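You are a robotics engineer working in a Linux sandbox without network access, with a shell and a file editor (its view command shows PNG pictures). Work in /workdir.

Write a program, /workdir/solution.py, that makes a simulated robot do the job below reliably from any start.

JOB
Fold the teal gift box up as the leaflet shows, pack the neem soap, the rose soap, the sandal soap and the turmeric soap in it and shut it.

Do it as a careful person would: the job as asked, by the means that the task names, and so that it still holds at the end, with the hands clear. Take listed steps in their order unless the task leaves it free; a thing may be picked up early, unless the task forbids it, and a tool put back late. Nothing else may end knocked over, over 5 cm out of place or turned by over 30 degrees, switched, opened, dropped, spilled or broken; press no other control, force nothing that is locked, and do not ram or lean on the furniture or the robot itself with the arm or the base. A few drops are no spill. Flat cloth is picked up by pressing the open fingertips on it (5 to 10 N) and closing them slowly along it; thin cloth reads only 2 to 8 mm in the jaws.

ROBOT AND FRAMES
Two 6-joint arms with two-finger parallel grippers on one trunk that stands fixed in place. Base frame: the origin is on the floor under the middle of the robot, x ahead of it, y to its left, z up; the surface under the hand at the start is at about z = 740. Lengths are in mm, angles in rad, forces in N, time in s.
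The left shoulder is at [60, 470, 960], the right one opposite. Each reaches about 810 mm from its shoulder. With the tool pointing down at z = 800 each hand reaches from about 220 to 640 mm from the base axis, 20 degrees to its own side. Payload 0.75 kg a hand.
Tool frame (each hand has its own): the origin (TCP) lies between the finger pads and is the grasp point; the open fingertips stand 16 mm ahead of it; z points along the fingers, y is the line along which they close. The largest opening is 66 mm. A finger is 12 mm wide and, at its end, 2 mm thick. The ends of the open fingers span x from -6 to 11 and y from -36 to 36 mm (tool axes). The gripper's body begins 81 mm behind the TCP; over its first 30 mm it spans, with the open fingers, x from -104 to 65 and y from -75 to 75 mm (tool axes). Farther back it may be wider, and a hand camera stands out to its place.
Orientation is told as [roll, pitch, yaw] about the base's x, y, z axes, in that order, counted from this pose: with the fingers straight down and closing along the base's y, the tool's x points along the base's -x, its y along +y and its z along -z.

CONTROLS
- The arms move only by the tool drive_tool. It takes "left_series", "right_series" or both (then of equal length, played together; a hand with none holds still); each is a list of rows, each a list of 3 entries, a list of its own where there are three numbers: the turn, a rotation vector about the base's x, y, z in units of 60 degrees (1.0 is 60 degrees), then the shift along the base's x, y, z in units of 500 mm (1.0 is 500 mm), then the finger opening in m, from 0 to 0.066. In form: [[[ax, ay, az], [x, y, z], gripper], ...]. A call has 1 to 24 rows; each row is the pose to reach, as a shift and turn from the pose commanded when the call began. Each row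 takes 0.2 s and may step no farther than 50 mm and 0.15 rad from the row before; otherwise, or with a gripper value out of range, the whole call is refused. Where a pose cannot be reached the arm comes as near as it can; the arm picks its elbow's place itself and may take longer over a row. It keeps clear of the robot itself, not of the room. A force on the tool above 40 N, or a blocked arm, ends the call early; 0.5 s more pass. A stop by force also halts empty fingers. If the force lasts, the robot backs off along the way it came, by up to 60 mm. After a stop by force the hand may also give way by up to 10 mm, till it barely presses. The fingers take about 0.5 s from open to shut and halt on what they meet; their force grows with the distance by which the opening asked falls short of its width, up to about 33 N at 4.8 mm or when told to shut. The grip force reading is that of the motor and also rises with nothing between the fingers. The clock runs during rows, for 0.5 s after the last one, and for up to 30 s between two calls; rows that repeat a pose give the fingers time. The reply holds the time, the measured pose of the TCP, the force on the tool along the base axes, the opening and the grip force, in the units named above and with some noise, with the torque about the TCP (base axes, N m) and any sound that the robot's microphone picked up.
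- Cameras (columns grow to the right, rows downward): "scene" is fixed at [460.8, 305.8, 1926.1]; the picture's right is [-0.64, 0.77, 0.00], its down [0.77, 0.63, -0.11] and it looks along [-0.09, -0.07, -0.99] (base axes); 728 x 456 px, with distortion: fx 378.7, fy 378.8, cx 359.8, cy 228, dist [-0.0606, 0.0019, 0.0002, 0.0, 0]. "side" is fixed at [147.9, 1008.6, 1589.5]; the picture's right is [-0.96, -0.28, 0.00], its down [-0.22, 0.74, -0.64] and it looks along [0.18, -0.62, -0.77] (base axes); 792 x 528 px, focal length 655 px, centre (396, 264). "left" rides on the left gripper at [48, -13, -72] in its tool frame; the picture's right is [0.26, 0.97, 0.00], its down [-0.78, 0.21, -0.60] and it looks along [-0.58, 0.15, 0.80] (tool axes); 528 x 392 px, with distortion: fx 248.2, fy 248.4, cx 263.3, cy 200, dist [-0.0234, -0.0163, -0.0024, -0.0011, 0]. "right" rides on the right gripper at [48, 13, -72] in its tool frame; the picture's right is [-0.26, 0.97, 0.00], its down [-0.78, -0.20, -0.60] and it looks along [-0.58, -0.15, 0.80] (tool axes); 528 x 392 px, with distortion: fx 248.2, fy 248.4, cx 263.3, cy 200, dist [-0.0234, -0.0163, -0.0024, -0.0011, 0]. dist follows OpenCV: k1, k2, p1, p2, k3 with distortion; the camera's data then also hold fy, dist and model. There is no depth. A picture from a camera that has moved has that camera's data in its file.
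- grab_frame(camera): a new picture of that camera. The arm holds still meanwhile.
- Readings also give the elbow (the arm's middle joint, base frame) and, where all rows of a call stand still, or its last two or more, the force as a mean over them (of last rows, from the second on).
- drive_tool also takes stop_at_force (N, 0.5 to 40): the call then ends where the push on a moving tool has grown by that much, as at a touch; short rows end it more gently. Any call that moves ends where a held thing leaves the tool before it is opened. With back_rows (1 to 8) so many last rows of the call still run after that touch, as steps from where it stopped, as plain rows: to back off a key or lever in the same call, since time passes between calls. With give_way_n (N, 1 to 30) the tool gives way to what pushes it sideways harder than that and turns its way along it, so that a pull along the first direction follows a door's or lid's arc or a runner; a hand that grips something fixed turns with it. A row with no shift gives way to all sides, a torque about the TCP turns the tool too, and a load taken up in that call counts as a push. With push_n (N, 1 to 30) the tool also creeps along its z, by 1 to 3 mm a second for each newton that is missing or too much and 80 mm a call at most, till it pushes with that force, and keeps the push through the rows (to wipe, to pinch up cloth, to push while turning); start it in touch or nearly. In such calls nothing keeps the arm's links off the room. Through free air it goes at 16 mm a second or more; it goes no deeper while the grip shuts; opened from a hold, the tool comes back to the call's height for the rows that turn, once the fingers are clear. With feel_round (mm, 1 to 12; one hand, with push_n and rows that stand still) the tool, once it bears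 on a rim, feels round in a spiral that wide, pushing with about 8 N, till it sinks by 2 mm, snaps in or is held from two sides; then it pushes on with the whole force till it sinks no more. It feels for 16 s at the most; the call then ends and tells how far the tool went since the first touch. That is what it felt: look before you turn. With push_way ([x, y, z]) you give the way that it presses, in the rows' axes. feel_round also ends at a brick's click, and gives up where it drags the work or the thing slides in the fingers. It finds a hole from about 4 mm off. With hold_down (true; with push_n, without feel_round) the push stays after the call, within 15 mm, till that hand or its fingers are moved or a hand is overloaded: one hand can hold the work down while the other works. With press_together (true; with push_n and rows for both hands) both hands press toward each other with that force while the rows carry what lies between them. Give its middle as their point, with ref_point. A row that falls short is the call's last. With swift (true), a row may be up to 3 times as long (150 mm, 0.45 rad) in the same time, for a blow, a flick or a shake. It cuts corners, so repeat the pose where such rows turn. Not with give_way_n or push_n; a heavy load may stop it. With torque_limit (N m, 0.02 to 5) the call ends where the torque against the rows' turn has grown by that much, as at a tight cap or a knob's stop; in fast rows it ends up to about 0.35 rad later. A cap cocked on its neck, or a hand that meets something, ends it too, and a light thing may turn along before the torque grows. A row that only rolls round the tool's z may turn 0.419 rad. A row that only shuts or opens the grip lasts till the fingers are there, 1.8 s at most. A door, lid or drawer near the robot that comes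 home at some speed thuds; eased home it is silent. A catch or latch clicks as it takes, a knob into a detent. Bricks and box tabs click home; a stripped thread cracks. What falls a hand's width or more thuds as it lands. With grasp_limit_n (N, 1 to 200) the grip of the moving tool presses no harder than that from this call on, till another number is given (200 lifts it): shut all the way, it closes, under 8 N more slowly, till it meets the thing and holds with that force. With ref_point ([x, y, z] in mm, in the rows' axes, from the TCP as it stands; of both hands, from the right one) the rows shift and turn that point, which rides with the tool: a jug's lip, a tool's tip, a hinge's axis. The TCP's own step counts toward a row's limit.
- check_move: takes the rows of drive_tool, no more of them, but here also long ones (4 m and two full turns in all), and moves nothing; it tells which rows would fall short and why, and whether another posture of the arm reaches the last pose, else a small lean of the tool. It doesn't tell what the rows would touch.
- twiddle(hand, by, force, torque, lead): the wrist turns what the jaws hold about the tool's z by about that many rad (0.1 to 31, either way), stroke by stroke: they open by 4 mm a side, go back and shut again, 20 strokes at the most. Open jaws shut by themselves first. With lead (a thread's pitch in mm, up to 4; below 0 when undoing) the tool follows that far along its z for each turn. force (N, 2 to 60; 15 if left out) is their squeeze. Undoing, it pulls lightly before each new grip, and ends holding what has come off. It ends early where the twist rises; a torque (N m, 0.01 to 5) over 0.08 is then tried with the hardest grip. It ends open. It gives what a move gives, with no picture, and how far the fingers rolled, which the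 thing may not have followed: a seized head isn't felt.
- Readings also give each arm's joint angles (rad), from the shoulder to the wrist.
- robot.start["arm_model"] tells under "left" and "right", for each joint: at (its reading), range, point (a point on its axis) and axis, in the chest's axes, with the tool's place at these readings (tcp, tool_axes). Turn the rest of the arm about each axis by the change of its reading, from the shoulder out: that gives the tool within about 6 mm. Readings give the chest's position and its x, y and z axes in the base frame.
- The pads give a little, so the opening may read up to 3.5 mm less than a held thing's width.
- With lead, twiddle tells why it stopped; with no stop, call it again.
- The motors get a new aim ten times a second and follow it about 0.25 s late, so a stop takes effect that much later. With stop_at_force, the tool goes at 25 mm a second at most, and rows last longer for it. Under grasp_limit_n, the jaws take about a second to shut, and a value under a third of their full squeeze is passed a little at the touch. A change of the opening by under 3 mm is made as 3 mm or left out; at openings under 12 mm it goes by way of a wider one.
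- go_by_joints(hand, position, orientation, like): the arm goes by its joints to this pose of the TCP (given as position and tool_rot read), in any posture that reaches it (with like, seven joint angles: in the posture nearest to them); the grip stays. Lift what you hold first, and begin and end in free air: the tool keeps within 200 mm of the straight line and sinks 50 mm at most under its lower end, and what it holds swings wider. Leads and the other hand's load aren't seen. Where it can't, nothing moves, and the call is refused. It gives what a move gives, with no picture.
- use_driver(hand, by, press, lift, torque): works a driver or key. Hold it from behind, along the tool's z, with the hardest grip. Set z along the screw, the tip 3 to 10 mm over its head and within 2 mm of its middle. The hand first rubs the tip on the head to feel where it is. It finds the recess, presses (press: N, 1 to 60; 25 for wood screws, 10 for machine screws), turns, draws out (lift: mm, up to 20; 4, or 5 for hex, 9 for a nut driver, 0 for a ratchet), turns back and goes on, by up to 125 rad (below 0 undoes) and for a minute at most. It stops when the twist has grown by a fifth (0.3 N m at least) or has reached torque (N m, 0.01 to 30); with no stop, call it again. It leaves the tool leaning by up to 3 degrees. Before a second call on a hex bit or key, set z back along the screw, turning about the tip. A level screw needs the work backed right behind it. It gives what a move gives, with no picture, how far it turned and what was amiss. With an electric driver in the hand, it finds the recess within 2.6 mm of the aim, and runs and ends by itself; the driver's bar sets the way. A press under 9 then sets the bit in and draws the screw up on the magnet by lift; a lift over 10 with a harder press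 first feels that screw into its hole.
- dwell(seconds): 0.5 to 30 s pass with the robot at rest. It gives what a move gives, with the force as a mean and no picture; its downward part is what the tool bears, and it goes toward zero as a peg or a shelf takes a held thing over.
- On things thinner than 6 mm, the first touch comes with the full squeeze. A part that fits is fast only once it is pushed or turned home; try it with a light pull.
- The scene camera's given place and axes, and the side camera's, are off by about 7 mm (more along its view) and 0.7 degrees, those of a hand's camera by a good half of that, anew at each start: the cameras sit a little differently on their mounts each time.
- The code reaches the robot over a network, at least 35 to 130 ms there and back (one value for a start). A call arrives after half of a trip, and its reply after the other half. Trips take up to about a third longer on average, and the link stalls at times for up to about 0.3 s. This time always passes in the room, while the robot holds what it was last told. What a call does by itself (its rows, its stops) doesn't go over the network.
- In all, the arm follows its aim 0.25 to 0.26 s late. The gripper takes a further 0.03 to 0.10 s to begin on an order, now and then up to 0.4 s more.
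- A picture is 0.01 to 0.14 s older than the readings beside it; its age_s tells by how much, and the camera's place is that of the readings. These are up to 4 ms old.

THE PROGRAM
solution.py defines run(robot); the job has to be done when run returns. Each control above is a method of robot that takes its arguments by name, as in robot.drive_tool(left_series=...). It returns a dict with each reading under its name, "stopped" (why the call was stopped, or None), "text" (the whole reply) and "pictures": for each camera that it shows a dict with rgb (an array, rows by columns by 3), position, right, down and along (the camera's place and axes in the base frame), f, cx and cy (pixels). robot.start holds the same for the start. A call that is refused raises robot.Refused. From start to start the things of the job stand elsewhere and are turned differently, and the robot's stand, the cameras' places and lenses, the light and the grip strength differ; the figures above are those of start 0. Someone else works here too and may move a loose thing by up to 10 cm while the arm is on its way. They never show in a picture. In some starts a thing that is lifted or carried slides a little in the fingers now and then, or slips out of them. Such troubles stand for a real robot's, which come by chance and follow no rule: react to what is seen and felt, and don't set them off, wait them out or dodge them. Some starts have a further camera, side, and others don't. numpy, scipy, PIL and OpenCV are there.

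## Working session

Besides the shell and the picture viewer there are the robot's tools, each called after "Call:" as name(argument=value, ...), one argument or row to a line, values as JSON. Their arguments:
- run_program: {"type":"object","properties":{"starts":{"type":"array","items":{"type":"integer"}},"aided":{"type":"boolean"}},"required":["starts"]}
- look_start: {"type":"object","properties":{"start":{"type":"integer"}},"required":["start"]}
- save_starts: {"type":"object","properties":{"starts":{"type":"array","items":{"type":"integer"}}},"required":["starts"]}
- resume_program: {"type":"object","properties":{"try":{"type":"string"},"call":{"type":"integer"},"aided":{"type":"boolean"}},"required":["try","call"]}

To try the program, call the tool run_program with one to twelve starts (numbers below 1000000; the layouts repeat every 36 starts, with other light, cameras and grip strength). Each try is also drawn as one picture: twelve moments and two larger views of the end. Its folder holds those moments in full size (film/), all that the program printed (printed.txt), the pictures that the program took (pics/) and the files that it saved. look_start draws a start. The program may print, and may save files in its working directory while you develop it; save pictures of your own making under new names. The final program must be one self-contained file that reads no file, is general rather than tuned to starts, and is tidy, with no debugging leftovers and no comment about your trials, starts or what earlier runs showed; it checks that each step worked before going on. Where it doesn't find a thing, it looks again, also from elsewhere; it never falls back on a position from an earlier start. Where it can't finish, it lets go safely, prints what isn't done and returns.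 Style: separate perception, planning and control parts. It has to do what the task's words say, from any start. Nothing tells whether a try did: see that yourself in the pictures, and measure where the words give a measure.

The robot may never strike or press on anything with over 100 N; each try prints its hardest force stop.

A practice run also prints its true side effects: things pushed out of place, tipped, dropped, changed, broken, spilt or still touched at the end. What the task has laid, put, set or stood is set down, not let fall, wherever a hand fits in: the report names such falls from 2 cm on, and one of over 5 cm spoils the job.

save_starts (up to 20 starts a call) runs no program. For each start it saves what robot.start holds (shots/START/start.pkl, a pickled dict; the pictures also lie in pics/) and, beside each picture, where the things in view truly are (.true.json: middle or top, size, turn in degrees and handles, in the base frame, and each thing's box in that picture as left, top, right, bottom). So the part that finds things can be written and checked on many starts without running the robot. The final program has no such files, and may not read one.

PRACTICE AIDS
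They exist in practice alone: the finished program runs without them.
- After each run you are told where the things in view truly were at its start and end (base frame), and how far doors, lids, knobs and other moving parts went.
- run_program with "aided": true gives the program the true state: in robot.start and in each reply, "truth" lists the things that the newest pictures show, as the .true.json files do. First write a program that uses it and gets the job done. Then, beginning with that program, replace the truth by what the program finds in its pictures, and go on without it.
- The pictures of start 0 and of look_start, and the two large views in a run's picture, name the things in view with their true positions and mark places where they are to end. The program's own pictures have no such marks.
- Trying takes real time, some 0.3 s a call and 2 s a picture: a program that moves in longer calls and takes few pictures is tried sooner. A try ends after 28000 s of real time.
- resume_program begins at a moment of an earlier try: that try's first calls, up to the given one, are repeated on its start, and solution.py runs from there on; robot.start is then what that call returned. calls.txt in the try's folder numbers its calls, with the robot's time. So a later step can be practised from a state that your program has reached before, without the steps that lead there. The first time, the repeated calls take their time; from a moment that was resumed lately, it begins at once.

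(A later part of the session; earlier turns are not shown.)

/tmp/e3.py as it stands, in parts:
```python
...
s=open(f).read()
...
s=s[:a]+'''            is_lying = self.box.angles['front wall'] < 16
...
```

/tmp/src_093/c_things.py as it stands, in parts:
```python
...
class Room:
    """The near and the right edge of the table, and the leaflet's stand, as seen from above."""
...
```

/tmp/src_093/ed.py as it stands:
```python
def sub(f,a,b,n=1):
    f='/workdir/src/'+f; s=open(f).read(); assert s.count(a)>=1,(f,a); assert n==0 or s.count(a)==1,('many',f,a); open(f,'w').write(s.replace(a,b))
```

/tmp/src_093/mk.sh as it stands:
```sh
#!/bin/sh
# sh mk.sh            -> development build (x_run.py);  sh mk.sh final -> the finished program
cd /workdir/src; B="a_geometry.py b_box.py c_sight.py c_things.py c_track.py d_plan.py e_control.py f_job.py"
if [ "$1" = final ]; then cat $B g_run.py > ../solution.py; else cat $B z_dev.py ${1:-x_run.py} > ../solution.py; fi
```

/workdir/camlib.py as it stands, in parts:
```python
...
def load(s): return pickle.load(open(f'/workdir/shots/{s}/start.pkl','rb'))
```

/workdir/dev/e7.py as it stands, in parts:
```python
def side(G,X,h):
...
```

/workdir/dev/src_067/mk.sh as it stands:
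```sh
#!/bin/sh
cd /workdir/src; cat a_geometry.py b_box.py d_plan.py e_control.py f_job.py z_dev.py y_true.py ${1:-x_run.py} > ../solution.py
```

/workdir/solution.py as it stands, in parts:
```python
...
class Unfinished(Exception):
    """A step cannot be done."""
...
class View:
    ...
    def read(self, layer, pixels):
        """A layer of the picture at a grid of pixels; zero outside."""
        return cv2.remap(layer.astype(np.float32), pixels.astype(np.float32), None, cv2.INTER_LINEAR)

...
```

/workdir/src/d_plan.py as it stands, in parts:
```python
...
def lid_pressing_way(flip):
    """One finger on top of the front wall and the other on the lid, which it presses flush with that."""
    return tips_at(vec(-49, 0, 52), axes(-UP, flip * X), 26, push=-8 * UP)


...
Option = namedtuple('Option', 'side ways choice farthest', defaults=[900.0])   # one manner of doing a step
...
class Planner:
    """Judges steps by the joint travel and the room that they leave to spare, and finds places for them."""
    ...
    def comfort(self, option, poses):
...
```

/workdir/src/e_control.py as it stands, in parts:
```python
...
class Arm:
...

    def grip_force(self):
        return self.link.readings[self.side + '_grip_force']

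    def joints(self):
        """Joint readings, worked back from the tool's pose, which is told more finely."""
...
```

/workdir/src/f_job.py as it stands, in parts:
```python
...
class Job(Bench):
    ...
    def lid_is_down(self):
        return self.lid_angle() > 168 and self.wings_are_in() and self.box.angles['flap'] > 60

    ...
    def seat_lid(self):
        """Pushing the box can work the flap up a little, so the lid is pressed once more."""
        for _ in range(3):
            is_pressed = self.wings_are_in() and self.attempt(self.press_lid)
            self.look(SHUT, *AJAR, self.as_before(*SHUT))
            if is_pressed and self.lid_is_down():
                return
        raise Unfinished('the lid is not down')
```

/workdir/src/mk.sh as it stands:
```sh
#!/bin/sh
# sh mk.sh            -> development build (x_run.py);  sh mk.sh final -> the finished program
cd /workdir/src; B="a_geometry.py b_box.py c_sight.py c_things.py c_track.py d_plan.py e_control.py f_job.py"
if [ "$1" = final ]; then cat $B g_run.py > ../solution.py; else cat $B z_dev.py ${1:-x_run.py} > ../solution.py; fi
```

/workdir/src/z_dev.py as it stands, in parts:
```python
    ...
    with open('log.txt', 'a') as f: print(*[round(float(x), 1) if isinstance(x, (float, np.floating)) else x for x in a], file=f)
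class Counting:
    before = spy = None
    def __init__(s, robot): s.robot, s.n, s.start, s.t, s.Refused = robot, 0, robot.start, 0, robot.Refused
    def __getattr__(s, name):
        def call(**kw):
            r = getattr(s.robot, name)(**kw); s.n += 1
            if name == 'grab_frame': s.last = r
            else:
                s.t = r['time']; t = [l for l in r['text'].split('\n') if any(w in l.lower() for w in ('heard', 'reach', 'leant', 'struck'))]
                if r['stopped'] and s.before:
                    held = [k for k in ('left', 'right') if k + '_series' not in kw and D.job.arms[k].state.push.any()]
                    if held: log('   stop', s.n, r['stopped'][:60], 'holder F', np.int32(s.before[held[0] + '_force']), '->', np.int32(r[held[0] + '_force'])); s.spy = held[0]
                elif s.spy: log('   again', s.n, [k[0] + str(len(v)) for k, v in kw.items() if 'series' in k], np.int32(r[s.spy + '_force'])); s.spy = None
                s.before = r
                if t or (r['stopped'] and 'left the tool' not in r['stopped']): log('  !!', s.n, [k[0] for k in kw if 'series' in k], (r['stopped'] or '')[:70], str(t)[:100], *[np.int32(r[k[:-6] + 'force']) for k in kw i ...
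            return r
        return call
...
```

```bash
cd /workdir/src; sed -n 1,185p d_plan.py; sh mk.sh final; cd ..; python3 - <<'EOF'
import ast,re,collections
src=open('/workdir/solution.py').read(); t=ast.parse(src)
names=collections.Counter(re.findall(r'[A-Za-z_]\w*',src))
for n in ast.walk(t):
    if isinstance(n,(ast.FunctionDef,ast.ClassDef)) and names[n.name]<2: print('unused def',n.name)
for n in t.body:
    if isinstance(n,ast.Assign):
        for x in ast.walk(n.targets[0]):
            if isinstance(x,ast.Name) and names[x.id]<2: print('unused',x.id)
print(max(map(len,src.split('\n'))), len(src.split('\n')))
print([l for l in src.split('\n') if re.search(r'open\(|pickle|truth|print\(',l)])
EOF
```

```text
# ======================================================================================
# Planning: the hands' ways in the frame of the box, and where box and tray should lie
# ======================================================================================

class Lever:
    """Folds a panel that lies on the table with one hand: one finger (the heel) presses the card
    behind the crease, and the hand tips over it while the other (the toe) pushes the panel."""
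    PRESS, TILT = 16.0, 45.0

    def __init__(self, name, along, flip):
        panel = PANELS[name]
        self.outward, self.flip = panel.outward, flip
        self.axis = np.cross(panel.outward, UP)
        setback = 6.5 if name == 'inner wall' else 0.0   # it bends at the far side of the wall's top
        self.hinge = panel.hinge * (1, 1, 0) + self.axis * along - panel.outward * setback
        self.depth = depth(name) + setback
        self.close, self.squeeze, self.pull = (9.0, 7, 1.5) if setback else (12.0, 9, 4.0)

    def way(self, behind, tilt, gap, height=None, press=PRESS):
        """The heel so far behind the crease: pressing, or at a height over the card."""
        R = turn(self.axis, tilt) @ axes(-UP, self.flip * self.outward)
        heel = self.hinge - self.outward * (behind + TIP_THICKNESS) + UP * (CARD + (-0.5 if height is None else height))
        return tips_at(heel, R, gap, -self.flip * (gap / 2 + TIP_THICKNESS), -UP * press * (height is None))

    def keys(self):
        return [self.way(self.close, tilt, gap) for tilt, gap in ((0, WIDEST), (25, 60), (47, 50))] + [self.way(38, self.TILT, 10)]

    def gap(self, behind, tilt, angle):
        """The opening at which the toe has the panel at an angle."""
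        e, ahead = behind + TIP_THICKNESS, angle - tilt
        on_edge = (e * cos(tilt) + self.depth * cos(ahead) + CARD / 2 * sin(ahead) - TIP_THICKNESS
                   - 0.098 * (self.depth * sin(ahead) - e * sin(tilt)))
        if ahead <= 70:
            return on_edge
        return max(on_edge, (e * sin(angle) + CARD / 2 * (1 - cos(angle))) / sin(ahead) - TIP_THICKNESS)

    def carried_to(self, behind, tilt, start, share=1.0):
        """The panel's angle where its edge stays on one spot of the toe."""
        height = self.depth * sin(start) + share * (behind + TIP_THICKNESS) * sin(tilt)
        return tilt + np.degrees(np.arcsin(min(height / self.depth, sin(75))))

    def prising(self, behind, first_tilt, width, pull):
        """Lifts the edge of a flat panel, which is squeezed between the fingers at this width.
        The arm pulls towards the heel, so that the squeeze goes to the toe rather than into the table."""
        actual = width - self.depth + 1
        ways = [self.way(behind, tilt, width + self.gap(actual, tilt, self.carried_to(actual, tilt, 0)) - self.gap(actual, 0, 0))
                for tilt in np.r_[first_tilt + vec(0.7, 1.7, 3), np.linspace(5, 47, 15)]]
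        return [way._replace(gap=width - 7, push=way.push - pull * self.outward) for way in ways]

    def bending(self, behind, start, goal):
        """Takes a panel whose edge is off the table as far towards the goal as one stroke can.
        The hand tips; then, where the toe has got behind the panel, the jaws shut, in two parts."""
        goal = min(goal, 88 + self.TILT + np.degrees(np.arcsin(behind * cos(self.TILT) / self.depth)))
        parts = [[(tilt, min(self.carried_to(behind, tilt, start - 2, 0.85), goal))
                  for tilt in np.linspace(0, self.TILT, 10)]]
        reached = parts[0][-1][1]
        if self.TILT + 40 < reached < goal:
            shutting = [(self.TILT, angle) for angle in np.linspace(reached, goal, 9)[1:]]
            parts += [shutting[:2], shutting[2:]]
        return [[self.way(behind, tilt, self.gap(behind, tilt, angle), press=press) for tilt, angle in part]
                for part, press in zip(parts, (self.PRESS, 13, 10))]


def grip_on(name, angles, u, v, approach, flip, gap=0.0):
    """The way that pinches a panel at (u, v), the fingers pointing along approach, as in the flat blank."""
    R, t = panel_frames(angles)[name]
    return tips_at(R @ vec(u, v, CARD / 2) + t, R @ axes(approach, flip * UP), gap)


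APPROACH = 40.0


def with_approach(ways):
    return [ways[0].backed(APPROACH), *ways]


def sign(name):
    return 1 if name.startswith('left') else -1


def stood_up(angle):
    """The angle that a leaning side takes between fingers that are kept as upright as its lean allows."""
    return min(88, angle + 12)


def ear_ways(name, angles, flip, stops, upright=False):
    """Turns an ear, and on the way stands its side upright."""
    s, panel = sign(name), PANELS[name]
    u = panel.hinge[0] + panel.outward[0] * 37
    sides = np.linspace(88 if upright else stood_up(angles[panel.parent]), 88, len(stops))
    return [grip_on(name, {**angles, name: stop, panel.parent: side}, u, s * 126, -s * Y, flip) for stop, side in zip(stops, sides)]


def holding_way(u, v, lean, flip, force):
    """Shut fingers press the card down, the hand leaning so far towards the lid."""
    return tips_at(vec(u, v, CARD - 0.5), axes(vec(-sin(lean), 0, -cos(lean)), flip * X), 0, push=-force * UP, lowest=True)


def wall_raising_ways(angles, flip):
    """Lifts the front wall by the inner wall, which stands on it, and eases it half way back."""
    start, top = angles['front wall'], 52.0

    def way(wall, hand):
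        bent = {**angles, 'front wall': wall, 'inner wall': angles['inner wall'] + hand - (wall - start)}
        return grip_on('inner wall', bent, -144.7, 0, X, flip)

    hand = min(0.6 * (top - start), 115 - start - angles['wall top'] - angles['inner wall'])
    return ([way(start + (top - start) * t, hand * t) for t in np.linspace(0, 1, 9)],
            [way(wall, hand) for wall in np.linspace(top, 0.58 * top, 5)[1:]])


class Roller:
    """Open jaws astride the front wall: the outer finger stands it up, the inner one tucks the inner wall in."""
    TILT = 38.0

    def __init__(self, flip):
        self.flip = flip

    def way(self, inward, height, tilt, gap):
        """The outer fingertip so far inward of the front wall's crease, and so high."""
        R = axes(vec(sin(tilt), 0, -cos(tilt)), -self.flip * X)
        return tips_at(PANELS['front wall'].hinge + vec(inward, 0, height), R, gap, self.flip * gap / 2)

    def behind_wall(self, wall):
        return self.way(-49 * cos(wall) - max(7, 52 * cos(wall + 55)) - 10, max(4, 40 * sin(wall) - 10), 12, WIDEST)

    def standing(self, wall):
        arc = [self.way(-40 * cos(a) - 1.4, 40 * sin(a) - 1.4 * cos(a), 25, WIDEST) for a in np.linspace(wall + 8, 90, 8)]
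        return ([self.way(6 - 56 * cos(wall), max(4, 40 * sin(wall) - 10), 12, WIDEST)] + arc
                + [self.way(1, 40, 25, WIDEST), self.way(1, 40, self.TILT, WIDEST)])

    def astride(self, inward, height, tilt):
        """The inner fingertip at a place, and the outer finger on the upright front wall."""
        gap = (inward + 1) / cos(tilt) if tilt > 0 else (inward + 1) * cos(tilt) - (48.7 - height) * sin(tilt)
        return self.way(inward - gap * cos(tilt), height - gap * sin(tilt), tilt, gap)

    def tucking(self):
        """The inner fingertip goes round the inner wall's crease."""
        ways = []
        for angle in (-35, -15, 0, 15, 30, 45, 58, 68):
            inward, height = 7.5 + 39 * cos(angle), 48.5 - 39 * sin(angle)
            ways.append(self.astride(inward, height, max(-10, np.degrees(np.arctan2(height - 40, inward)))))
        return ways

    def keys(self):
        return [self.behind_wall(18), self.way(1, 40, self.TILT, WIDEST), self.way(1, 14, 0, 8)]


def seating_way(flip):
    """The fingertips on top of the front wall."""
    return tips_at(vec(-60, 0, 52.5), axes(-UP, flip * Y), 20, push=-22 * UP)


# Where the soaps go (u, v), and how far off their middle they are held so that the fingers miss the ears.
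SOAP_PLACES = [(-16, 41, 0), (-16, -41, 0), (34, 41, -15), (34, -41, 15)]
SOAP_GRIP_DEPTH = 12.0


def soap_way(point, yaw, flip, gap):
    """Fingers down across a soap whose underside's middle is at the point, its length along yaw."""
    return tips_at(point + UP * (SOAP[2] - SOAP_GRIP_DEPTH), axes(-UP, flip * turn(UP, yaw) @ Y), gap)


def picking_way(soap, along, gap):
    """The right hand's grip on a soap, so far off its middle along the tool's x."""
    ways = [soap_way(vec(*soap[:2], TABLE + TRAY_FLOOR), soap[2], flip, gap) for flip in FLIPS]
    way = min(ways, key=lambda way: abs(inverse('right', way.p, way.R)[5]))
    return way.shifted(way.R[:, 0] * along)


def is_packed(soap, box_pose):
    """Whether a soap lies in the box and leaves room for the wings and the flap."""
    return outside(place(soap, rectangle(*SOAP[:2])), np.r_[place(box_pose, 6 * X)[:2], box_pose[2]], vec(118, 186)).max() < 0


def is_in_its_place(soap, box_pose, spot):
    """Whether a soap leaves room for the others."""
    middle = place(box_pose, vec(*spot[:2], 0))
    return outside(place(soap, rectangle(*SOAP[:2])), np.r_[middle[:2], box_pose[2]], vec(64, 96)).max() < 0


def lid_raising_ways(angles, flip):
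    """Lifts lid and back wall by the flap, keeping them taut so that only the back wall's crease gives, and eases them back."""
unused def run
unused def grip_force
137 2048
['def footprint(angles, names=tuple(PANELS)):', '    score, middle, tries = partial(likeness, views), footprint(dict(zip(CREASES, x[ANGLES]))).mean(0), [x]', '        return footprint(self.angles)[:, 2].max()', '        edges = footprint(self.angles)', "    edges = (footprint(angles, ('lid', 'flap', 'left wing', 'right wing')) - way.p) @ way.R", '        poses, edges = np.atleast_2d(poses), footprint(angles)', '        clear = outside(np.concatenate([place(pose, footprint(angles)) for pose, angles in boxes]), poses, TRAY).min(1)', "            print(f'Given up on {name}: {why}.')", "    print('Not done: ' + ', '.join(todo) + '.' if todo else 'The box is folded, packed and shut.')"]
```

```bash
cd /workdir; timeout 560 python3 src/mock.py 3 8 2>&1 | tail -8; python3 - <<'EOF'
import sys; sys.path.insert(0,'/workdir')
import numpy as np, pickle, solution as S
kept, room = pickle.load(open('/workdir/runs/103_start47/kept.pkl','rb'))
P=S.Planner(S.Room.__new__(S.Room)); P.room.__dict__.update(room)
opts=[S.Option(side,[S.lid_pressing_way(f)],f) for side in S.SHOULDER for f in S.FLIPS]
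for pose in [(398,-19,95),(390,79,94),(398,114,70),(339,-43,70),(412,127,83),(363,90,103),(359,19,94),(389,-27,104),(430,60,90),(440,30,90),(400,200,90)]:
    print(pose,[f'{o.side[0]}{o.choice}:{P.comfort(o,np.array(pose,float))[0]:.2f}' for o in opts])
EOF
```

```text
3 452 1155 head 1262 0.42 carry_soap T680,-200 s320,70,3 P B B c370,-50,30 P B B c350,0,90 T T c340,-60,95 P B B R c350,-10,112 P B B B c340,-10,72 P B P B T490,-240 R C p372,88,72 T560,-85 ok
MOCK blocked close_lid a wing has caught on a side [390. -20. 105.]
8 442 1108 head 1247 0.4 carry_soap T550,-300 s330,60,-6 P B B c370,-50,25 P B B c350,0,90 T T c340,-60,95 P B B R c350,-10,112 P B B B c340,-10,72 P B P B T520,-310 c390,-20,105 R p358,95,105 T355,-153 ok
(398, -19, 95) ['l1:-1.00', 'l-1:-1.00', 'r1:0.43', 'r-1:0.45']
(390, 79, 94) ['l1:0.34', 'l-1:0.36', 'r1:-0.18', 'r-1:0.05']
(398, 114, 70) ['l1:0.47', 'l-1:0.46', 'r1:-1.00', 'r-1:-1.00']
(339, -43, 70) ['l1:-1.00', 'l-1:-1.00', 'r1:0.64', 'r-1:0.64']
(412, 127, 83) ['l1:0.44', 'l-1:0.47', 'r1:-1.00', 'r-1:-1.00']
(363, 90, 103) ['l1:0.42', 'l-1:0.43', 'r1:-1.00', 'r-1:0.07']
(359, 19, 94) ['l1:0.17', 'l-1:0.20', 'r1:0.41', 'r-1:0.43']
(389, -27, 104) ['l1:-1.00', 'l-1:-1.00', 'r1:0.45', 'r-1:0.47']
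(430, 60, 90) ['l1:0.12', 'l-1:0.16', 'r1:-1.00', 'r-1:-1.00']
(440, 30, 90) ['l1:-1.00', 'l-1:-1.00', 'r1:0.12', 'r-1:0.16']
(400, 200, 90) ['l1:0.62', 'l-1:0.64', 'r1:-1.00', 'r-1:-1.00']
```

```bash
cd /workdir/src; PYTHONPATH=. python3 - <<'EOF'
from ed import sub
sub('f_job.py','''            if is_pressed and self.lid_is_down():
                return
        raise Unfinished('the lid is not down')
''','''            if is_pressed and self.lid_is_down():
                break
        if not self.lid_is_down():
            raise Unfinished('the lid is not down')
''')
sub('e_control.py','''    def grip_force(self):
        return self.link.readings[self.side + '_grip_force']

''','')
sub('z_dev.py','''class Counting:''','''Arm.grip_force = lambda s: s.link.readings[s.side + '_grip_force']
class Counting:''')
EOF
sh mk.sh final; cd ..; timeout 500 python3 src/mock.py 3 2>&1 | tail -3
md5sum solution.py; cp solution.py /workdir/dev/final_v1.py
```

```text
3 452 1155 head 1262 0.42 carry_soap T680,-200 s320,70,3 P B B c370,-50,30 P B B c350,0,90 T T c340,-60,95 P B B R c350,-10,112 P B B B c340,-10,72 P B P B T490,-240 R C p372,88,72 T560,-85 ok
6710b7095918fde4d50fc5f24841efbb  solution.py
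```

Call:
run_program(
  starts=[1008,1009,1010,1011,1012,1013,1014,1015,1016,1017,1018,1019],
)

```text
start 1008: the program ran to its end; ended at 1491 s after 728 calls; force stops 2, the hardest at 40 N; side effects: none; picture: runs/104_start1008/film.png
truly, at the start (base frame, mm): teal gift box middle [265.0, 215.0, 741.0], turned -86.0 degrees; neem soap middle [388.0, -247.0, 754.0], turned 155.0 degrees; teal gift box inside top [266.0, 216.0, 743.0], turned -86.0 degrees; rose soap middle [428.0, -173.0, 754.0], turned 150.0 degrees; sandal soap middle [297.0, -199.0, 754.0], turned 148.0 degrees; turmeric soap middle [336.0, -124.0, 754.0], turned 154.0 degrees; teal gift box back wall middle [355.0, 222.0, 741.0], turned to -0.0 degrees (shut 90.0, open 0.0); teal gift box lid middle [440.0, 227.0, 741.0], turned to -0.0 degrees (shut 90.0, open 0.0); teal gift box right back ear middle [363.0, 96.0, 741.0], turned to 0.0 degrees (shut 90.0, open 0.0); teal gift box right lid wing middle [451.0, 113.0, 741.0], turned to 0.0 degrees (shut 90.0, open 0.0); teal gift box right side middle [273.0, 90.0, 741.0], turned to 0.0 degrees (shut 90.0, open 0.0); teal gift box lid flap middle [521.0, 233.0, 741.0], turned to 0.0 degrees (shut 90.0, open 0.0); teal gift box left back ear middle [346.0, 347.0, 741.0], turned to 0.0 degrees (shut 90.0, open 0.0); teal gift box left lid wing middle [436.0, 342.0, 741.0], turned to 0.0 degrees (shut 90.0, open 0.0); teal gift box left side middle [256.0, 341.0, 741.0], turned to 0.0 degrees (shut 90.0, open 0.0); teal gift box front wall middle [174.0, 209.0, 741.0], turned to -0.0 degrees (shut 90.0, open 0.0)
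truly, at the end (base frame, mm): teal gift box middle [367.0, 26.0, 741.0], turned -22.0 degrees; neem soap middle [319.0, 26.0, 753.0], turned 158.0 degrees; teal gift box inside top [368.0, 27.0, 743.0], turned -22.0 degrees; rose soap middle [396.0, -6.0, 753.0], turned -22.0 degrees; sandal soap middle [340.0, 74.0, 753.0], turned -22.0 degrees; turmeric soap middle [420.0, 42.0, 753.0], turned -24.0 degrees; guest soap tray middle [369.0, -191.0, 747.0], turned 62.0 degrees; teal gift box wall top middle [343.0, -33.0, 790.0], turned to 87.8 degrees (shut 90.0, open 0.0); teal gift box right side middle [462.0, -13.0, 766.0], turned to 89.2 degrees (shut 90.0, open 0.0); teal gift box right lid wing middle [458.0, -9.0, 772.0], turned to 89.8 degrees (shut 90.0, open 0.0); teal gift box front wall middle [342.0, -36.0, 766.0], turned to 89.4 degrees (shut 90.0, open 0.0); teal gift box inner wall middle [345.0, -30.0, 766.0], turned to 91.3 degrees (shut 90.0, open 0.0); teal gift box lid flap middle [346.0, -26.0, 770.0], turned to 89.6 degrees (shut 90.0, open 0.0); teal gift box left back ear middle [323.0, 113.0, 765.0], turned to 89.6 degrees (shut 90.0, open 0.0); box leaflet middle [577.0, 609.0, 873.0], turned -99.0 degrees
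truly, parts that move: teal gift box back wall turns from 90 (shut) to 0 (open) degrees: -0 at the start, -1.6 to 90.5 on the way, 89.6 at the end; teal gift box lid turns from 90 (shut) to 0 (open) degrees: -0 at the start, -0.1 to 90.5 on the way, 90.5 at the end; teal gift box right back ear turns from 90 (shut) to 0 (open) degrees: 0 at the start, -19.6 to 146.9 on the way, 89.6 at the end; teal gift box right lid wing turns from 90 (shut) to 0 (open) degrees: 0 at the start, 0 to 154.7 on the way, 89.8 at the end; teal gift box right side turns from 90 (shut) to 0 (open) degrees: 0 at the start, 0 to 144.8 on the way, 89.2 at the end; teal gift box lid flap turns from 90 (shut) to 0 (open) degrees: 0 at the start, 0 to 118.7 on the way, 89.6 at the end; teal gift box left back ear turns from 90 (shut) to 0 (open) degrees: 0 at the start, -31.4 to 151.1 on the way, 89.6 at the end; teal gift box left lid wing turns from 90 (shut) to 0 (open) degrees: 0 at the start, 0 to 98.8 on the way, 87.8 at the end
The box is folded, packed and shut.

start 1009: the program ran to its end; ended at 1444 s after 711 calls; force stops 3, the hardest at 40 N; side effects: none; picture: runs/104_start1009/film.png
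truly, at the start (base frame, mm): teal gift box middle [298.0, 138.0, 741.0], turned -88.0 degrees; neem soap middle [380.0, -218.0, 754.0], turned 73.0 degrees; teal gift box inside top [300.0, 138.0, 743.0], turned -88.0 degrees; rose soap middle [459.0, -246.0, 754.0], turned 68.0 degrees; sandal soap middle [415.0, -120.0, 754.0], turned 66.0 degrees; turmeric soap middle [494.0, -148.0, 754.0], turned 72.0 degrees; guest soap tray middle [437.0, -183.0, 747.0], turned -20.0 degrees; teal gift box back wall middle [389.0, 142.0, 741.0], turned to -0.0 degrees (shut 90.0, open 0.0); teal gift box right side middle [304.0, 13.0, 741.0], turned to 0.0 degrees (shut 90.0, open 0.0); teal gift box right back ear middle [394.0, 17.0, 741.0], turned to 0.0 degrees (shut 90.0, open 0.0); teal gift box front wall middle [208.0, 135.0, 741.0], turned to -0.0 degrees (shut 90.0, open 0.0); teal gift box lid middle [474.0, 146.0, 741.0], turned to -0.0 degrees (shut 90.0, open 0.0); teal gift box right front ear middle [211.0, 9.0, 741.0], turned to -0.0 degrees (shut 90.0, open 0.0); teal gift box right lid wing middle [482.0, 31.0, 741.0], turned to 0.0 degrees (shut 90.0, open 0.0); teal gift box wall top middle [180.0, 133.0, 741.0], turned to -0.0 degrees (shut 90.0, open 0.0); teal gift box left side middle [293.0, 264.0, 741.0], turned to 0.0 degrees (shut 90.0, open 0.0)
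truly, at the end (base frame, mm): teal gift box middle [371.0, 63.0, 741.0], turned -21.0 degrees; neem soap middle [326.0, 61.0, 753.0], turned -20.0 degrees; teal gift box inside top [372.0, 65.0, 743.0], turned -21.0 degrees; rose soap middle [403.0, 31.0, 753.0], turned 159.0 degrees; sandal soap middle [349.0, 110.0, 753.0], turned 160.0 degrees; turmeric soap middle [420.0, 83.0, 753.0], turned 161.0 degrees; guest soap tray middle [443.0, -187.0, 747.0], turned -21.0 degrees; teal gift box left back ear middle [324.0, 149.0, 766.0], turned to 89.4 degrees (shut 90.0, open 0.0); teal gift box left lid wing middle [281.0, 102.0, 772.0], turned to 87.7 degrees (shut 90.0, open 0.0); teal gift box left side middle [276.0, 99.0, 766.0], turned to 89.4 degrees (shut 90.0, open 0.0); teal gift box wall top middle [349.0, 4.0, 790.0], turned to 90.4 degrees (shut 90.0, open 0.0); teal gift box back wall middle [395.0, 127.0, 766.0], turned to 87.4 degrees (shut 90.0, open 0.0); teal gift box front wall middle [348.0, 1.0, 766.0], turned to 89.4 degrees (shut 90.0, open 0.0)
truly, parts that move: teal gift box back wall turns from 90 (shut) to 0 (open) degrees: -0 at the start, -0.4 to 90.5 on the way, 87.4 at the end; teal gift box right side turns from 90 (shut) to 0 (open) degrees: 0 at the start, 0 to 141.1 on the way, 89.4 at the end; teal gift box right back ear turns from 90 (shut) to 0 (open) degrees: 0 at the start, -14 to 150.4 on the way, 89.4 at the end; teal gift box front wall turns from 90 (shut) to 0 (open) degrees: -0 at the start, -3.9 to 90.6 on the way, 89.4 at the end; teal gift box lid turns from 90 (shut) to 0 (open) degrees: -0 at the start, -0.1 to 92.6 on the way, 92.6 at the end; teal gift box right front ear turns from 90 (shut) to 0 (open)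 degrees: -0 at the start, -14 to 148.7 on the way, 89.6 at the end; teal gift box right lid wing turns from 90 (shut) to 0 (open) degrees: 0 at the start, 0 to 153.1 on the way, 89.2 at the end; teal gift box wall top turns from 90 (shut) to 0 (open) degrees: -0 at the start, -0.1 to 101.6 on the way, 90.4 at the end
The box is folded, packed and shut.

start 1010: the program ran to its end; ended at 1483 s after 711 calls; force stops 0; side effects: none; picture: runs/104_start1010/film.png
truly, at the start (base frame, mm): teal gift box middle [301.0, 260.0, 741.0], turned -107.0 degrees; neem soap middle [395.0, 9.0, 754.0], turned 3.0 degrees; teal gift box inside top [302.0, 260.0, 743.0], turned -107.0 degrees; rose soap middle [395.0, -75.0, 754.0], turned -2.0 degrees; sandal soap middle [499.0, 9.0, 754.0], turned -4.0 degrees; turmeric soap middle [499.0, -75.0, 754.0], turned 2.0 degrees; teal gift box back wall middle [387.0, 233.0, 741.0], turned to -0.0 degrees (shut 90.0, open 0.0); teal gift box lid middle [469.0, 207.0, 741.0], turned to -0.0 degrees (shut 90.0, open 0.0); teal gift box left back ear middle [424.0, 353.0, 741.0], turned to 0.0 degrees (shut 90.0, open 0.0); teal gift box left side middle [338.0, 380.0, 741.0], turned to 0.0 degrees (shut 90.0, open 0.0); teal gift box left lid wing middle [506.0, 316.0, 741.0], turned to 0.0 degrees (shut 90.0, open 0.0); teal gift box right back ear middle [349.0, 113.0, 741.0], turned to 0.0 degrees (shut 90.0, open 0.0); teal gift box right lid wing middle [437.0, 97.0, 741.0], turned to 0.0 degrees (shut 90.0, open 0.0); teal gift box right side middle [263.0, 140.0, 741.0], turned to 0.0 degrees (shut 90.0, open 0.0); guest soap tray middle [447.0, -33.0, 747.0], turned -90.0 degrees; teal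 gift box front wall middle [214.0, 287.0, 741.0], turned to -0.0 degrees (shut 90.0, open 0.0)
truly, at the end (base frame, mm): teal gift box middle [406.0, 183.0, 741.0], turned -19.0 degrees; neem soap middle [361.0, 179.0, 753.0], turned -18.0 degrees; teal gift box inside top [407.0, 184.0, 743.0], turned -19.0 degrees; rose soap middle [440.0, 151.0, 753.0], turned 160.0 degrees; sandal soap middle [379.0, 231.0, 753.0], turned 164.0 degrees; turmeric soap middle [459.0, 202.0, 753.0], turned 160.0 degrees; teal gift box left back ear middle [356.0, 267.0, 765.0], turned to 89.4 degrees (shut 90.0, open 0.0); teal gift box left lid wing middle [315.0, 218.0, 772.0], turned to 87.9 degrees (shut 90.0, open 0.0); teal gift box left side middle [310.0, 215.0, 766.0], turned to 90.4 degrees (shut 90.0, open 0.0); teal gift box lid middle [409.0, 189.0, 789.0], turned to 92.6 degrees (shut 90.0, open 0.0); teal gift box back wall middle [428.0, 247.0, 766.0], turned to 87.4 degrees (shut 90.0, open 0.0); teal gift box left front ear middle [318.0, 146.0, 765.0], turned to 89.6 degrees (shut 90.0, open 0.0); guest soap tray middle [442.0, -39.0, 747.0], turned -92.0 degrees; teal gift box wall top middle [386.0, 123.0, 789.0], turned to 91.1 degrees (shut 90.0, open 0.0); teal gift box lid flap middle [389.0, 130.0, 770.0], turned to 87.0 degrees (shut 90.0, open 0.0); teal gift box right back ear middle [497.0, 219.0, 765.0], turned to 89.4 degrees (shut 90.0, open 0.0)
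truly, parts that move: teal gift box back wall turns from 90 (shut) to 0 (open) degrees: -0 at the start, -1.9 to 90.5 on the way, 87.4 at the end; teal gift box lid turns from 90 (shut) to 0 (open) degrees: -0 at the start, -0.1 to 92.6 on the way, 92.6 at the end; teal gift box left back ear turns from 90 (shut) to 0 (open) degrees: 0 at the start, -25.7 to 151.9 on the way, 89.4 at the end; teal gift box left side turns from 90 (shut) to 0 (open) degrees: 0 at the start, 0 to 145.5 on the way, 90.4 at the end; teal gift box left lid wing turns from 90 (shut) to 0 (open) degrees: 0 at the start, 0 to 106.8 on the way, 87.9 at the end; teal gift box right back ear turns from 90 (shut) to 0 (open) degrees: 0 at the start, -27.9 to 148.9 on the way, 89.4 at the end; teal gift box right lid wing turns from 90 (shut) to 0 (open) degrees: 0 at the start, 0 to 156.7 on the way, 93.2 at the end; teal gift box right side turns from 90 (shut) to 0 (open) degrees: 0 at the start, 0 to 146.5 on the way, 90.2 at the end
The box is folded, packed and shut.

start 1011: the program ran to its end; ended at 1552 s after 733 calls; force stops 0; side effects: none; picture: runs/104_start1011/film.png
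truly, at the start (base frame, mm): teal gift box middle [389.0, 271.0, 741.0], turned -87.0 degrees; neem soap middle [533.0, -25.0, 754.0], turned -24.0 degrees; teal gift box inside top [390.0, 271.0, 743.0], turned -87.0 degrees; rose soap middle [495.0, -100.0, 754.0], turned -29.0 degrees; sandal soap middle [626.0, -71.0, 754.0], turned -31.0 degrees; turmeric soap middle [588.0, -146.0, 754.0], turned -25.0 degrees; teal gift box front wall middle [298.0, 266.0, 741.0], turned to -0.0 degrees (shut 90.0, open 0.0); teal gift box right side middle [395.0, 145.0, 741.0], turned to 0.0 degrees (shut 90.0, open 0.0); teal gift box wall top middle [271.0, 264.0, 741.0], turned to -0.0 degrees (shut 90.0, open 0.0); teal gift box right front ear middle [303.0, 140.0, 741.0], turned to -0.0 degrees (shut 90.0, open 0.0); teal gift box inner wall middle [244.0, 263.0, 741.0], turned to -0.0 degrees (shut 90.0, open 0.0); teal gift box back wall middle [479.0, 275.0, 741.0], turned to -0.0 degrees (shut 90.0, open 0.0); teal gift box right back ear middle [485.0, 150.0, 741.0], turned to 0.0 degrees (shut 90.0, open 0.0); teal gift box left side middle [382.0, 396.0, 741.0], turned to 0.0 degrees (shut 90.0, open 0.0); teal gift box left front ear middle [290.0, 391.0, 741.0], turned to -0.0 degrees (shut 90.0, open 0.0); teal gift box left back ear middle [472.0, 400.0, 741.0], turned to 0.0 degrees (shut 90.0, open 0.0)
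truly, at the end (base frame, mm): teal gift box middle [414.0, 160.0, 741.0], turned -6.0 degrees; neem soap middle [374.0, 146.0, 753.0], turned -6.0 degrees; teal gift box inside top [414.0, 161.0, 743.0], turned -6.0 degrees; rose soap middle [454.0, 138.0, 753.0], turned 174.0 degrees; sandal soap middle [375.0, 200.0, 753.0], turned 176.0 degrees; turmeric soap middle [459.0, 191.0, 753.0], turned 173.0 degrees; teal gift box left back ear middle [346.0, 231.0, 766.0], turned to 89.5 degrees (shut 90.0, open 0.0); teal gift box left lid wing middle [317.0, 174.0, 772.0], turned to 87.7 degrees (shut 90.0, open 0.0); teal gift box back wall middle [421.0, 227.0, 766.0], turned to 88.3 degrees (shut 90.0, open 0.0); teal gift box left side middle [312.0, 171.0, 766.0], turned to 89.5 degrees (shut 90.0, open 0.0); guest soap tray middle [563.0, -82.0, 747.0], turned -118.0 degrees; teal gift box lid middle [414.0, 166.0, 789.0], turned to 91.8 degrees (shut 90.0, open 0.0); teal gift box right back ear middle [494.0, 215.0, 766.0], turned to 89.5 degrees (shut 90.0, open 0.0); teal gift box left front ear middle [335.0, 104.0, 766.0], turned to 89.6 degrees (shut 90.0, open 0.0); teal gift box wall top middle [407.0, 97.0, 789.0], turned to 92.6 degrees (shut 90.0, open 0.0); teal gift box lid flap middle [408.0, 104.0, 770.0], turned to 88.0 degrees (shut 90.0, open 0.0)
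truly, parts that move: teal gift box front wall turns from 90 (shut) to 0 (open) degrees: -0 at the start, -2.7 to 90.6 on the way, 89.4 at the end; teal gift box right side turns from 90 (shut) to 0 (open) degrees: 0 at the start, 0 to 148.2 on the way, 89.8 at the end; teal gift box wall top turns from 90 (shut) to 0 (open) degrees: -0 at the start, -0.1 to 105.8 on the way, 92.6 at the end; teal gift box right front ear turns from 90 (shut) to 0 (open) degrees: -0 at the start, -34.3 to 148.9 on the way, 89.6 at the end; teal gift box inner wall turns from 90 (shut) to 0 (open) degrees: -0 at the start, -2.5 to 111 on the way, 86.6 at the end; teal gift box back wall turns from 90 (shut) to 0 (open) degrees: -0 at the start, -0.5 to 90.5 on the way, 88.3 at the end; teal gift box right back ear turns from 90 (shut) to 0 (open) degrees: 0 at the start, -34.2 to 148.4 on the way, 89.5 at the end; teal gift box left side turns from 90 (shut) to 0 (open) degrees: 0 at the start, 0 to 145.7 on the way, 89.5 at the end
The box is folded, packed and shut.

start 1012: the program ran to its end; ended at 1624 s after 770 calls; force stops 0; side effects: none; picture: runs/104_start1012/film.png
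truly, at the start (base frame, mm): teal gift box middle [370.0, 152.0, 741.0], turned -70.0 degrees; neem soap middle [577.0, -205.0, 754.0], turned -64.0 degrees; teal gift box inside top [372.0, 153.0, 743.0], turned -70.0 degrees; rose soap middle [500.0, -238.0, 754.0], turned -69.0 degrees; sandal soap middle [618.0, -300.0, 754.0], turned -71.0 degrees; turmeric soap middle [541.0, -333.0, 754.0], turned -65.0 degrees; teal gift box wall top middle [260.0, 111.0, 741.0], turned to -0.0 degrees (shut 90.0, open 0.0); teal gift box front wall middle [285.0, 121.0, 741.0], turned to -0.0 degrees (shut 90.0, open 0.0); teal gift box inner wall middle [234.0, 102.0, 741.0], turned to -0.0 degrees (shut 90.0, open 0.0); teal gift box right front ear middle [327.0, 3.0, 741.0], turned to -0.0 degrees (shut 90.0, open 0.0); teal gift box right side middle [414.0, 35.0, 741.0], turned to 0.0 degrees (shut 90.0, open 0.0); teal gift box left front ear middle [240.0, 238.0, 741.0], turned to -0.0 degrees (shut 90.0, open 0.0); guest soap tray middle [559.0, -269.0, 747.0], turned -157.0 degrees; teal gift box left side middle [327.0, 270.0, 741.0], turned to 0.0 degrees (shut 90.0, open 0.0); teal gift box back wall middle [455.0, 184.0, 741.0], turned to -0.0 degrees (shut 90.0, open 0.0); teal gift box right back ear middle [499.0, 66.0, 741.0], turned to 0.0 degrees (shut 90.0, open 0.0)
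truly, at the end (base frame, mm): teal gift box middle [342.0, -19.0, 741.0], turned -19.0 degrees; neem soap middle [295.0, -22.0, 753.0], turned 161.0 degrees; teal gift box inside top [342.0, -17.0, 743.0], turned -19.0 degrees; rose soap middle [371.0, -46.0, 753.0], turned -18.0 degrees; sandal soap middle [313.0, 27.0, 753.0], turned 161.0 degrees; turmeric soap middle [388.0, 1.0, 753.0], turned 163.0 degrees; guest soap tray middle [563.0, -264.0, 747.0], turned -158.0 degrees; teal gift box right front ear middle [390.0, -102.0, 766.0], turned to 89.6 degrees (shut 90.0, open 0.0); teal gift box wall top middle [321.0, -79.0, 789.0], turned to 94.8 degrees (shut 90.0, open 0.0); teal gift box right side middle [438.0, -51.0, 766.0], turned to 89.8 degrees (shut 90.0, open 0.0); teal gift box right lid wing middle [436.0, -45.0, 770.0], turned to 88.3 degrees (shut 90.0, open 0.0); teal gift box front wall middle [320.0, -82.0, 766.0], turned to 89.4 degrees (shut 90.0, open 0.0); teal gift box inner wall middle [323.0, -76.0, 765.0], turned to 84.3 degrees (shut 90.0, open 0.0); teal gift box lid flap middle [324.0, -71.0, 766.0], turned to 85.4 degrees (shut 90.0, open 0.0); teal gift box lid middle [344.0, -12.0, 788.0], turned to 94.2 degrees (shut 90.0, open 0.0); teal gift box left front ear middle [253.0, -56.0, 766.0], turned to 89.6 degrees (shut 90.0, open 0.0)
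truly, parts that move: teal gift box wall top turns from 90 (shut) to 0 (open) degrees: -0 at the start, -0.2 to 106.6 on the way, 94.8 at the end; teal gift box front wall turns from 90 (shut) to 0 (open) degrees: -0 at the start, -1.6 to 90.5 on the way, 89.4 at the end; teal gift box inner wall turns from 90 (shut) to 0 (open) degrees: -0 at the start, -1.9 to 109.7 on the way, 84.3 at the end; teal gift box right front ear turns from 90 (shut) to 0 (open) degrees: -0 at the start, -27.7 to 146.8 on the way, 89.6 at the end; teal gift box right side turns from 90 (shut) to 0 (open) degrees: 0 at the start, 0 to 146 on the way, 89.8 at the end; teal gift box left front ear turns from 90 (shut) to 0 (open) degrees: -0 at the start, -27.9 to 151.9 on the way, 89.6 at the end; teal gift box left side turns from 90 (shut) to 0 (open) degrees: 0 at the start, 0 to 146.6 on the way, 89.8 at the end; teal gift box back wall turns from 90 (shut) to 0 (open) degrees: -0 at the start, -1.4 to 90.5 on the way, 87.5 at the end
The box is folded, packed and shut.

start 1013: the program ran to its end; ended at 1459 s after 687 calls; force stops 1, the hardest at 40 N; side effects: none; picture: runs/104_start1013/film.png
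truly, at the start (base frame, mm): teal gift box middle [331.0, 87.0, 741.0], turned -78.0 degrees; neem soap middle [501.0, -264.0, 754.0], turned 170.0 degrees; teal gift box inside top [333.0, 87.0, 743.0], turned -78.0 degrees; rose soap middle [520.0, -182.0, 754.0], turned 165.0 degrees; sandal soap middle [400.0, -241.0, 754.0], turned 163.0 degrees; turmeric soap middle [418.0, -159.0, 754.0], turned 169.0 degrees; teal gift box front wall middle [242.0, 68.0, 741.0], turned to -0.0 degrees (shut 90.0, open 0.0); teal gift box wall top middle [216.0, 62.0, 741.0], turned to -0.0 degrees (shut 90.0, open 0.0); teal gift box right front ear middle [267.0, -55.0, 741.0], turned to -0.0 degrees (shut 90.0, open 0.0); teal gift box right side middle [357.0, -36.0, 741.0], turned to 0.0 degrees (shut 90.0, open 0.0); teal gift box inner wall middle [189.0, 57.0, 741.0], turned to -0.0 degrees (shut 90.0, open 0.0); teal gift box back wall middle [420.0, 106.0, 741.0], turned to -0.0 degrees (shut 90.0, open 0.0); teal gift box right back ear middle [445.0, -17.0, 741.0], turned to 0.0 degrees (shut 90.0, open 0.0); guest soap tray middle [460.0, -212.0, 747.0], turned 77.0 degrees; teal gift box left front ear middle [215.0, 191.0, 741.0], turned to -0.0 degrees (shut 90.0, open 0.0); teal gift box left side middle [305.0, 210.0, 741.0], turned to 0.0 degrees (shut 90.0, open 0.0)
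truly, at the end (base frame, mm): teal gift box middle [362.0, 9.0, 741.0], turned 3.0 degrees; neem soap middle [321.0, -9.0, 753.0], turned -179.0 degrees; teal gift box inside top [362.0, 10.0, 743.0], turned 3.0 degrees; rose soap middle [400.0, -5.0, 753.0], turned 4.0 degrees; sandal soap middle [317.0, 42.0, 753.0], turned 2.0 degrees; turmeric soap middle [398.0, 48.0, 753.0], turned 4.0 degrees; guest soap tray middle [461.0, -209.0, 747.0], turned 64.0 degrees; teal gift box wall top middle [365.0, -55.0, 789.0], turned to 94.0 degrees (shut 90.0, open 0.0); teal gift box right front ear middle [437.0, -51.0, 766.0], turned to 89.6 degrees (shut 90.0, open 0.0); teal gift box front wall middle [365.0, -58.0, 766.0], turned to 89.4 degrees (shut 90.0, open 0.0); teal gift box inner wall middle [365.0, -51.0, 765.0], turned to 85.2 degrees (shut 90.0, open 0.0); teal gift box lid flap middle [364.0, -46.0, 769.0], turned to 86.7 degrees (shut 90.0, open 0.0); box leaflet middle [565.0, 580.0, 873.0], turned -90.0 degrees; teal gift box right side middle [463.0, 14.0, 766.0], turned to 89.7 degrees (shut 90.0, open 0.0); teal gift box right lid wing middle [458.0, 18.0, 771.0], turned to 92.5 degrees (shut 90.0, open 0.0); teal gift box lid middle [361.0, 16.0, 789.0], turned to 92.9 degrees (shut 90.0, open 0.0)
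truly, parts that move: teal gift box front wall turns from 90 (shut) to 0 (open) degrees: -0 at the start, -1.3 to 90.5 on the way, 89.4 at the end; teal gift box wall top turns from 90 (shut) to 0 (open) degrees: -0 at the start, -0.1 to 108.6 on the way, 94 at the end; teal gift box right front ear turns from 90 (shut) to 0 (open) degrees: -0 at the start, -27.9 to 147.3 on the way, 89.6 at the end; teal gift box right side turns from 90 (shut) to 0 (open) degrees: 0 at the start, 0 to 146.5 on the way, 89.7 at the end; teal gift box inner wall turns from 90 (shut) to 0 (open) degrees: -0 at the start, -3 to 110.5 on the way, 85.2 at the end; teal gift box back wall turns from 90 (shut) to 0 (open) degrees: -0 at the start, -0.5 to 90.5 on the way, 87.4 at the end; teal gift box right back ear turns from 90 (shut) to 0 (open) degrees: 0 at the start, -27.9 to 147.6 on the way, 89.4 at the end; teal gift box left front ear turns from 90 (shut) to 0 (open) degrees: -0 at the start, -36.6 to 148 on the way, 89.6 at the end
The box is folded, packed and shut.

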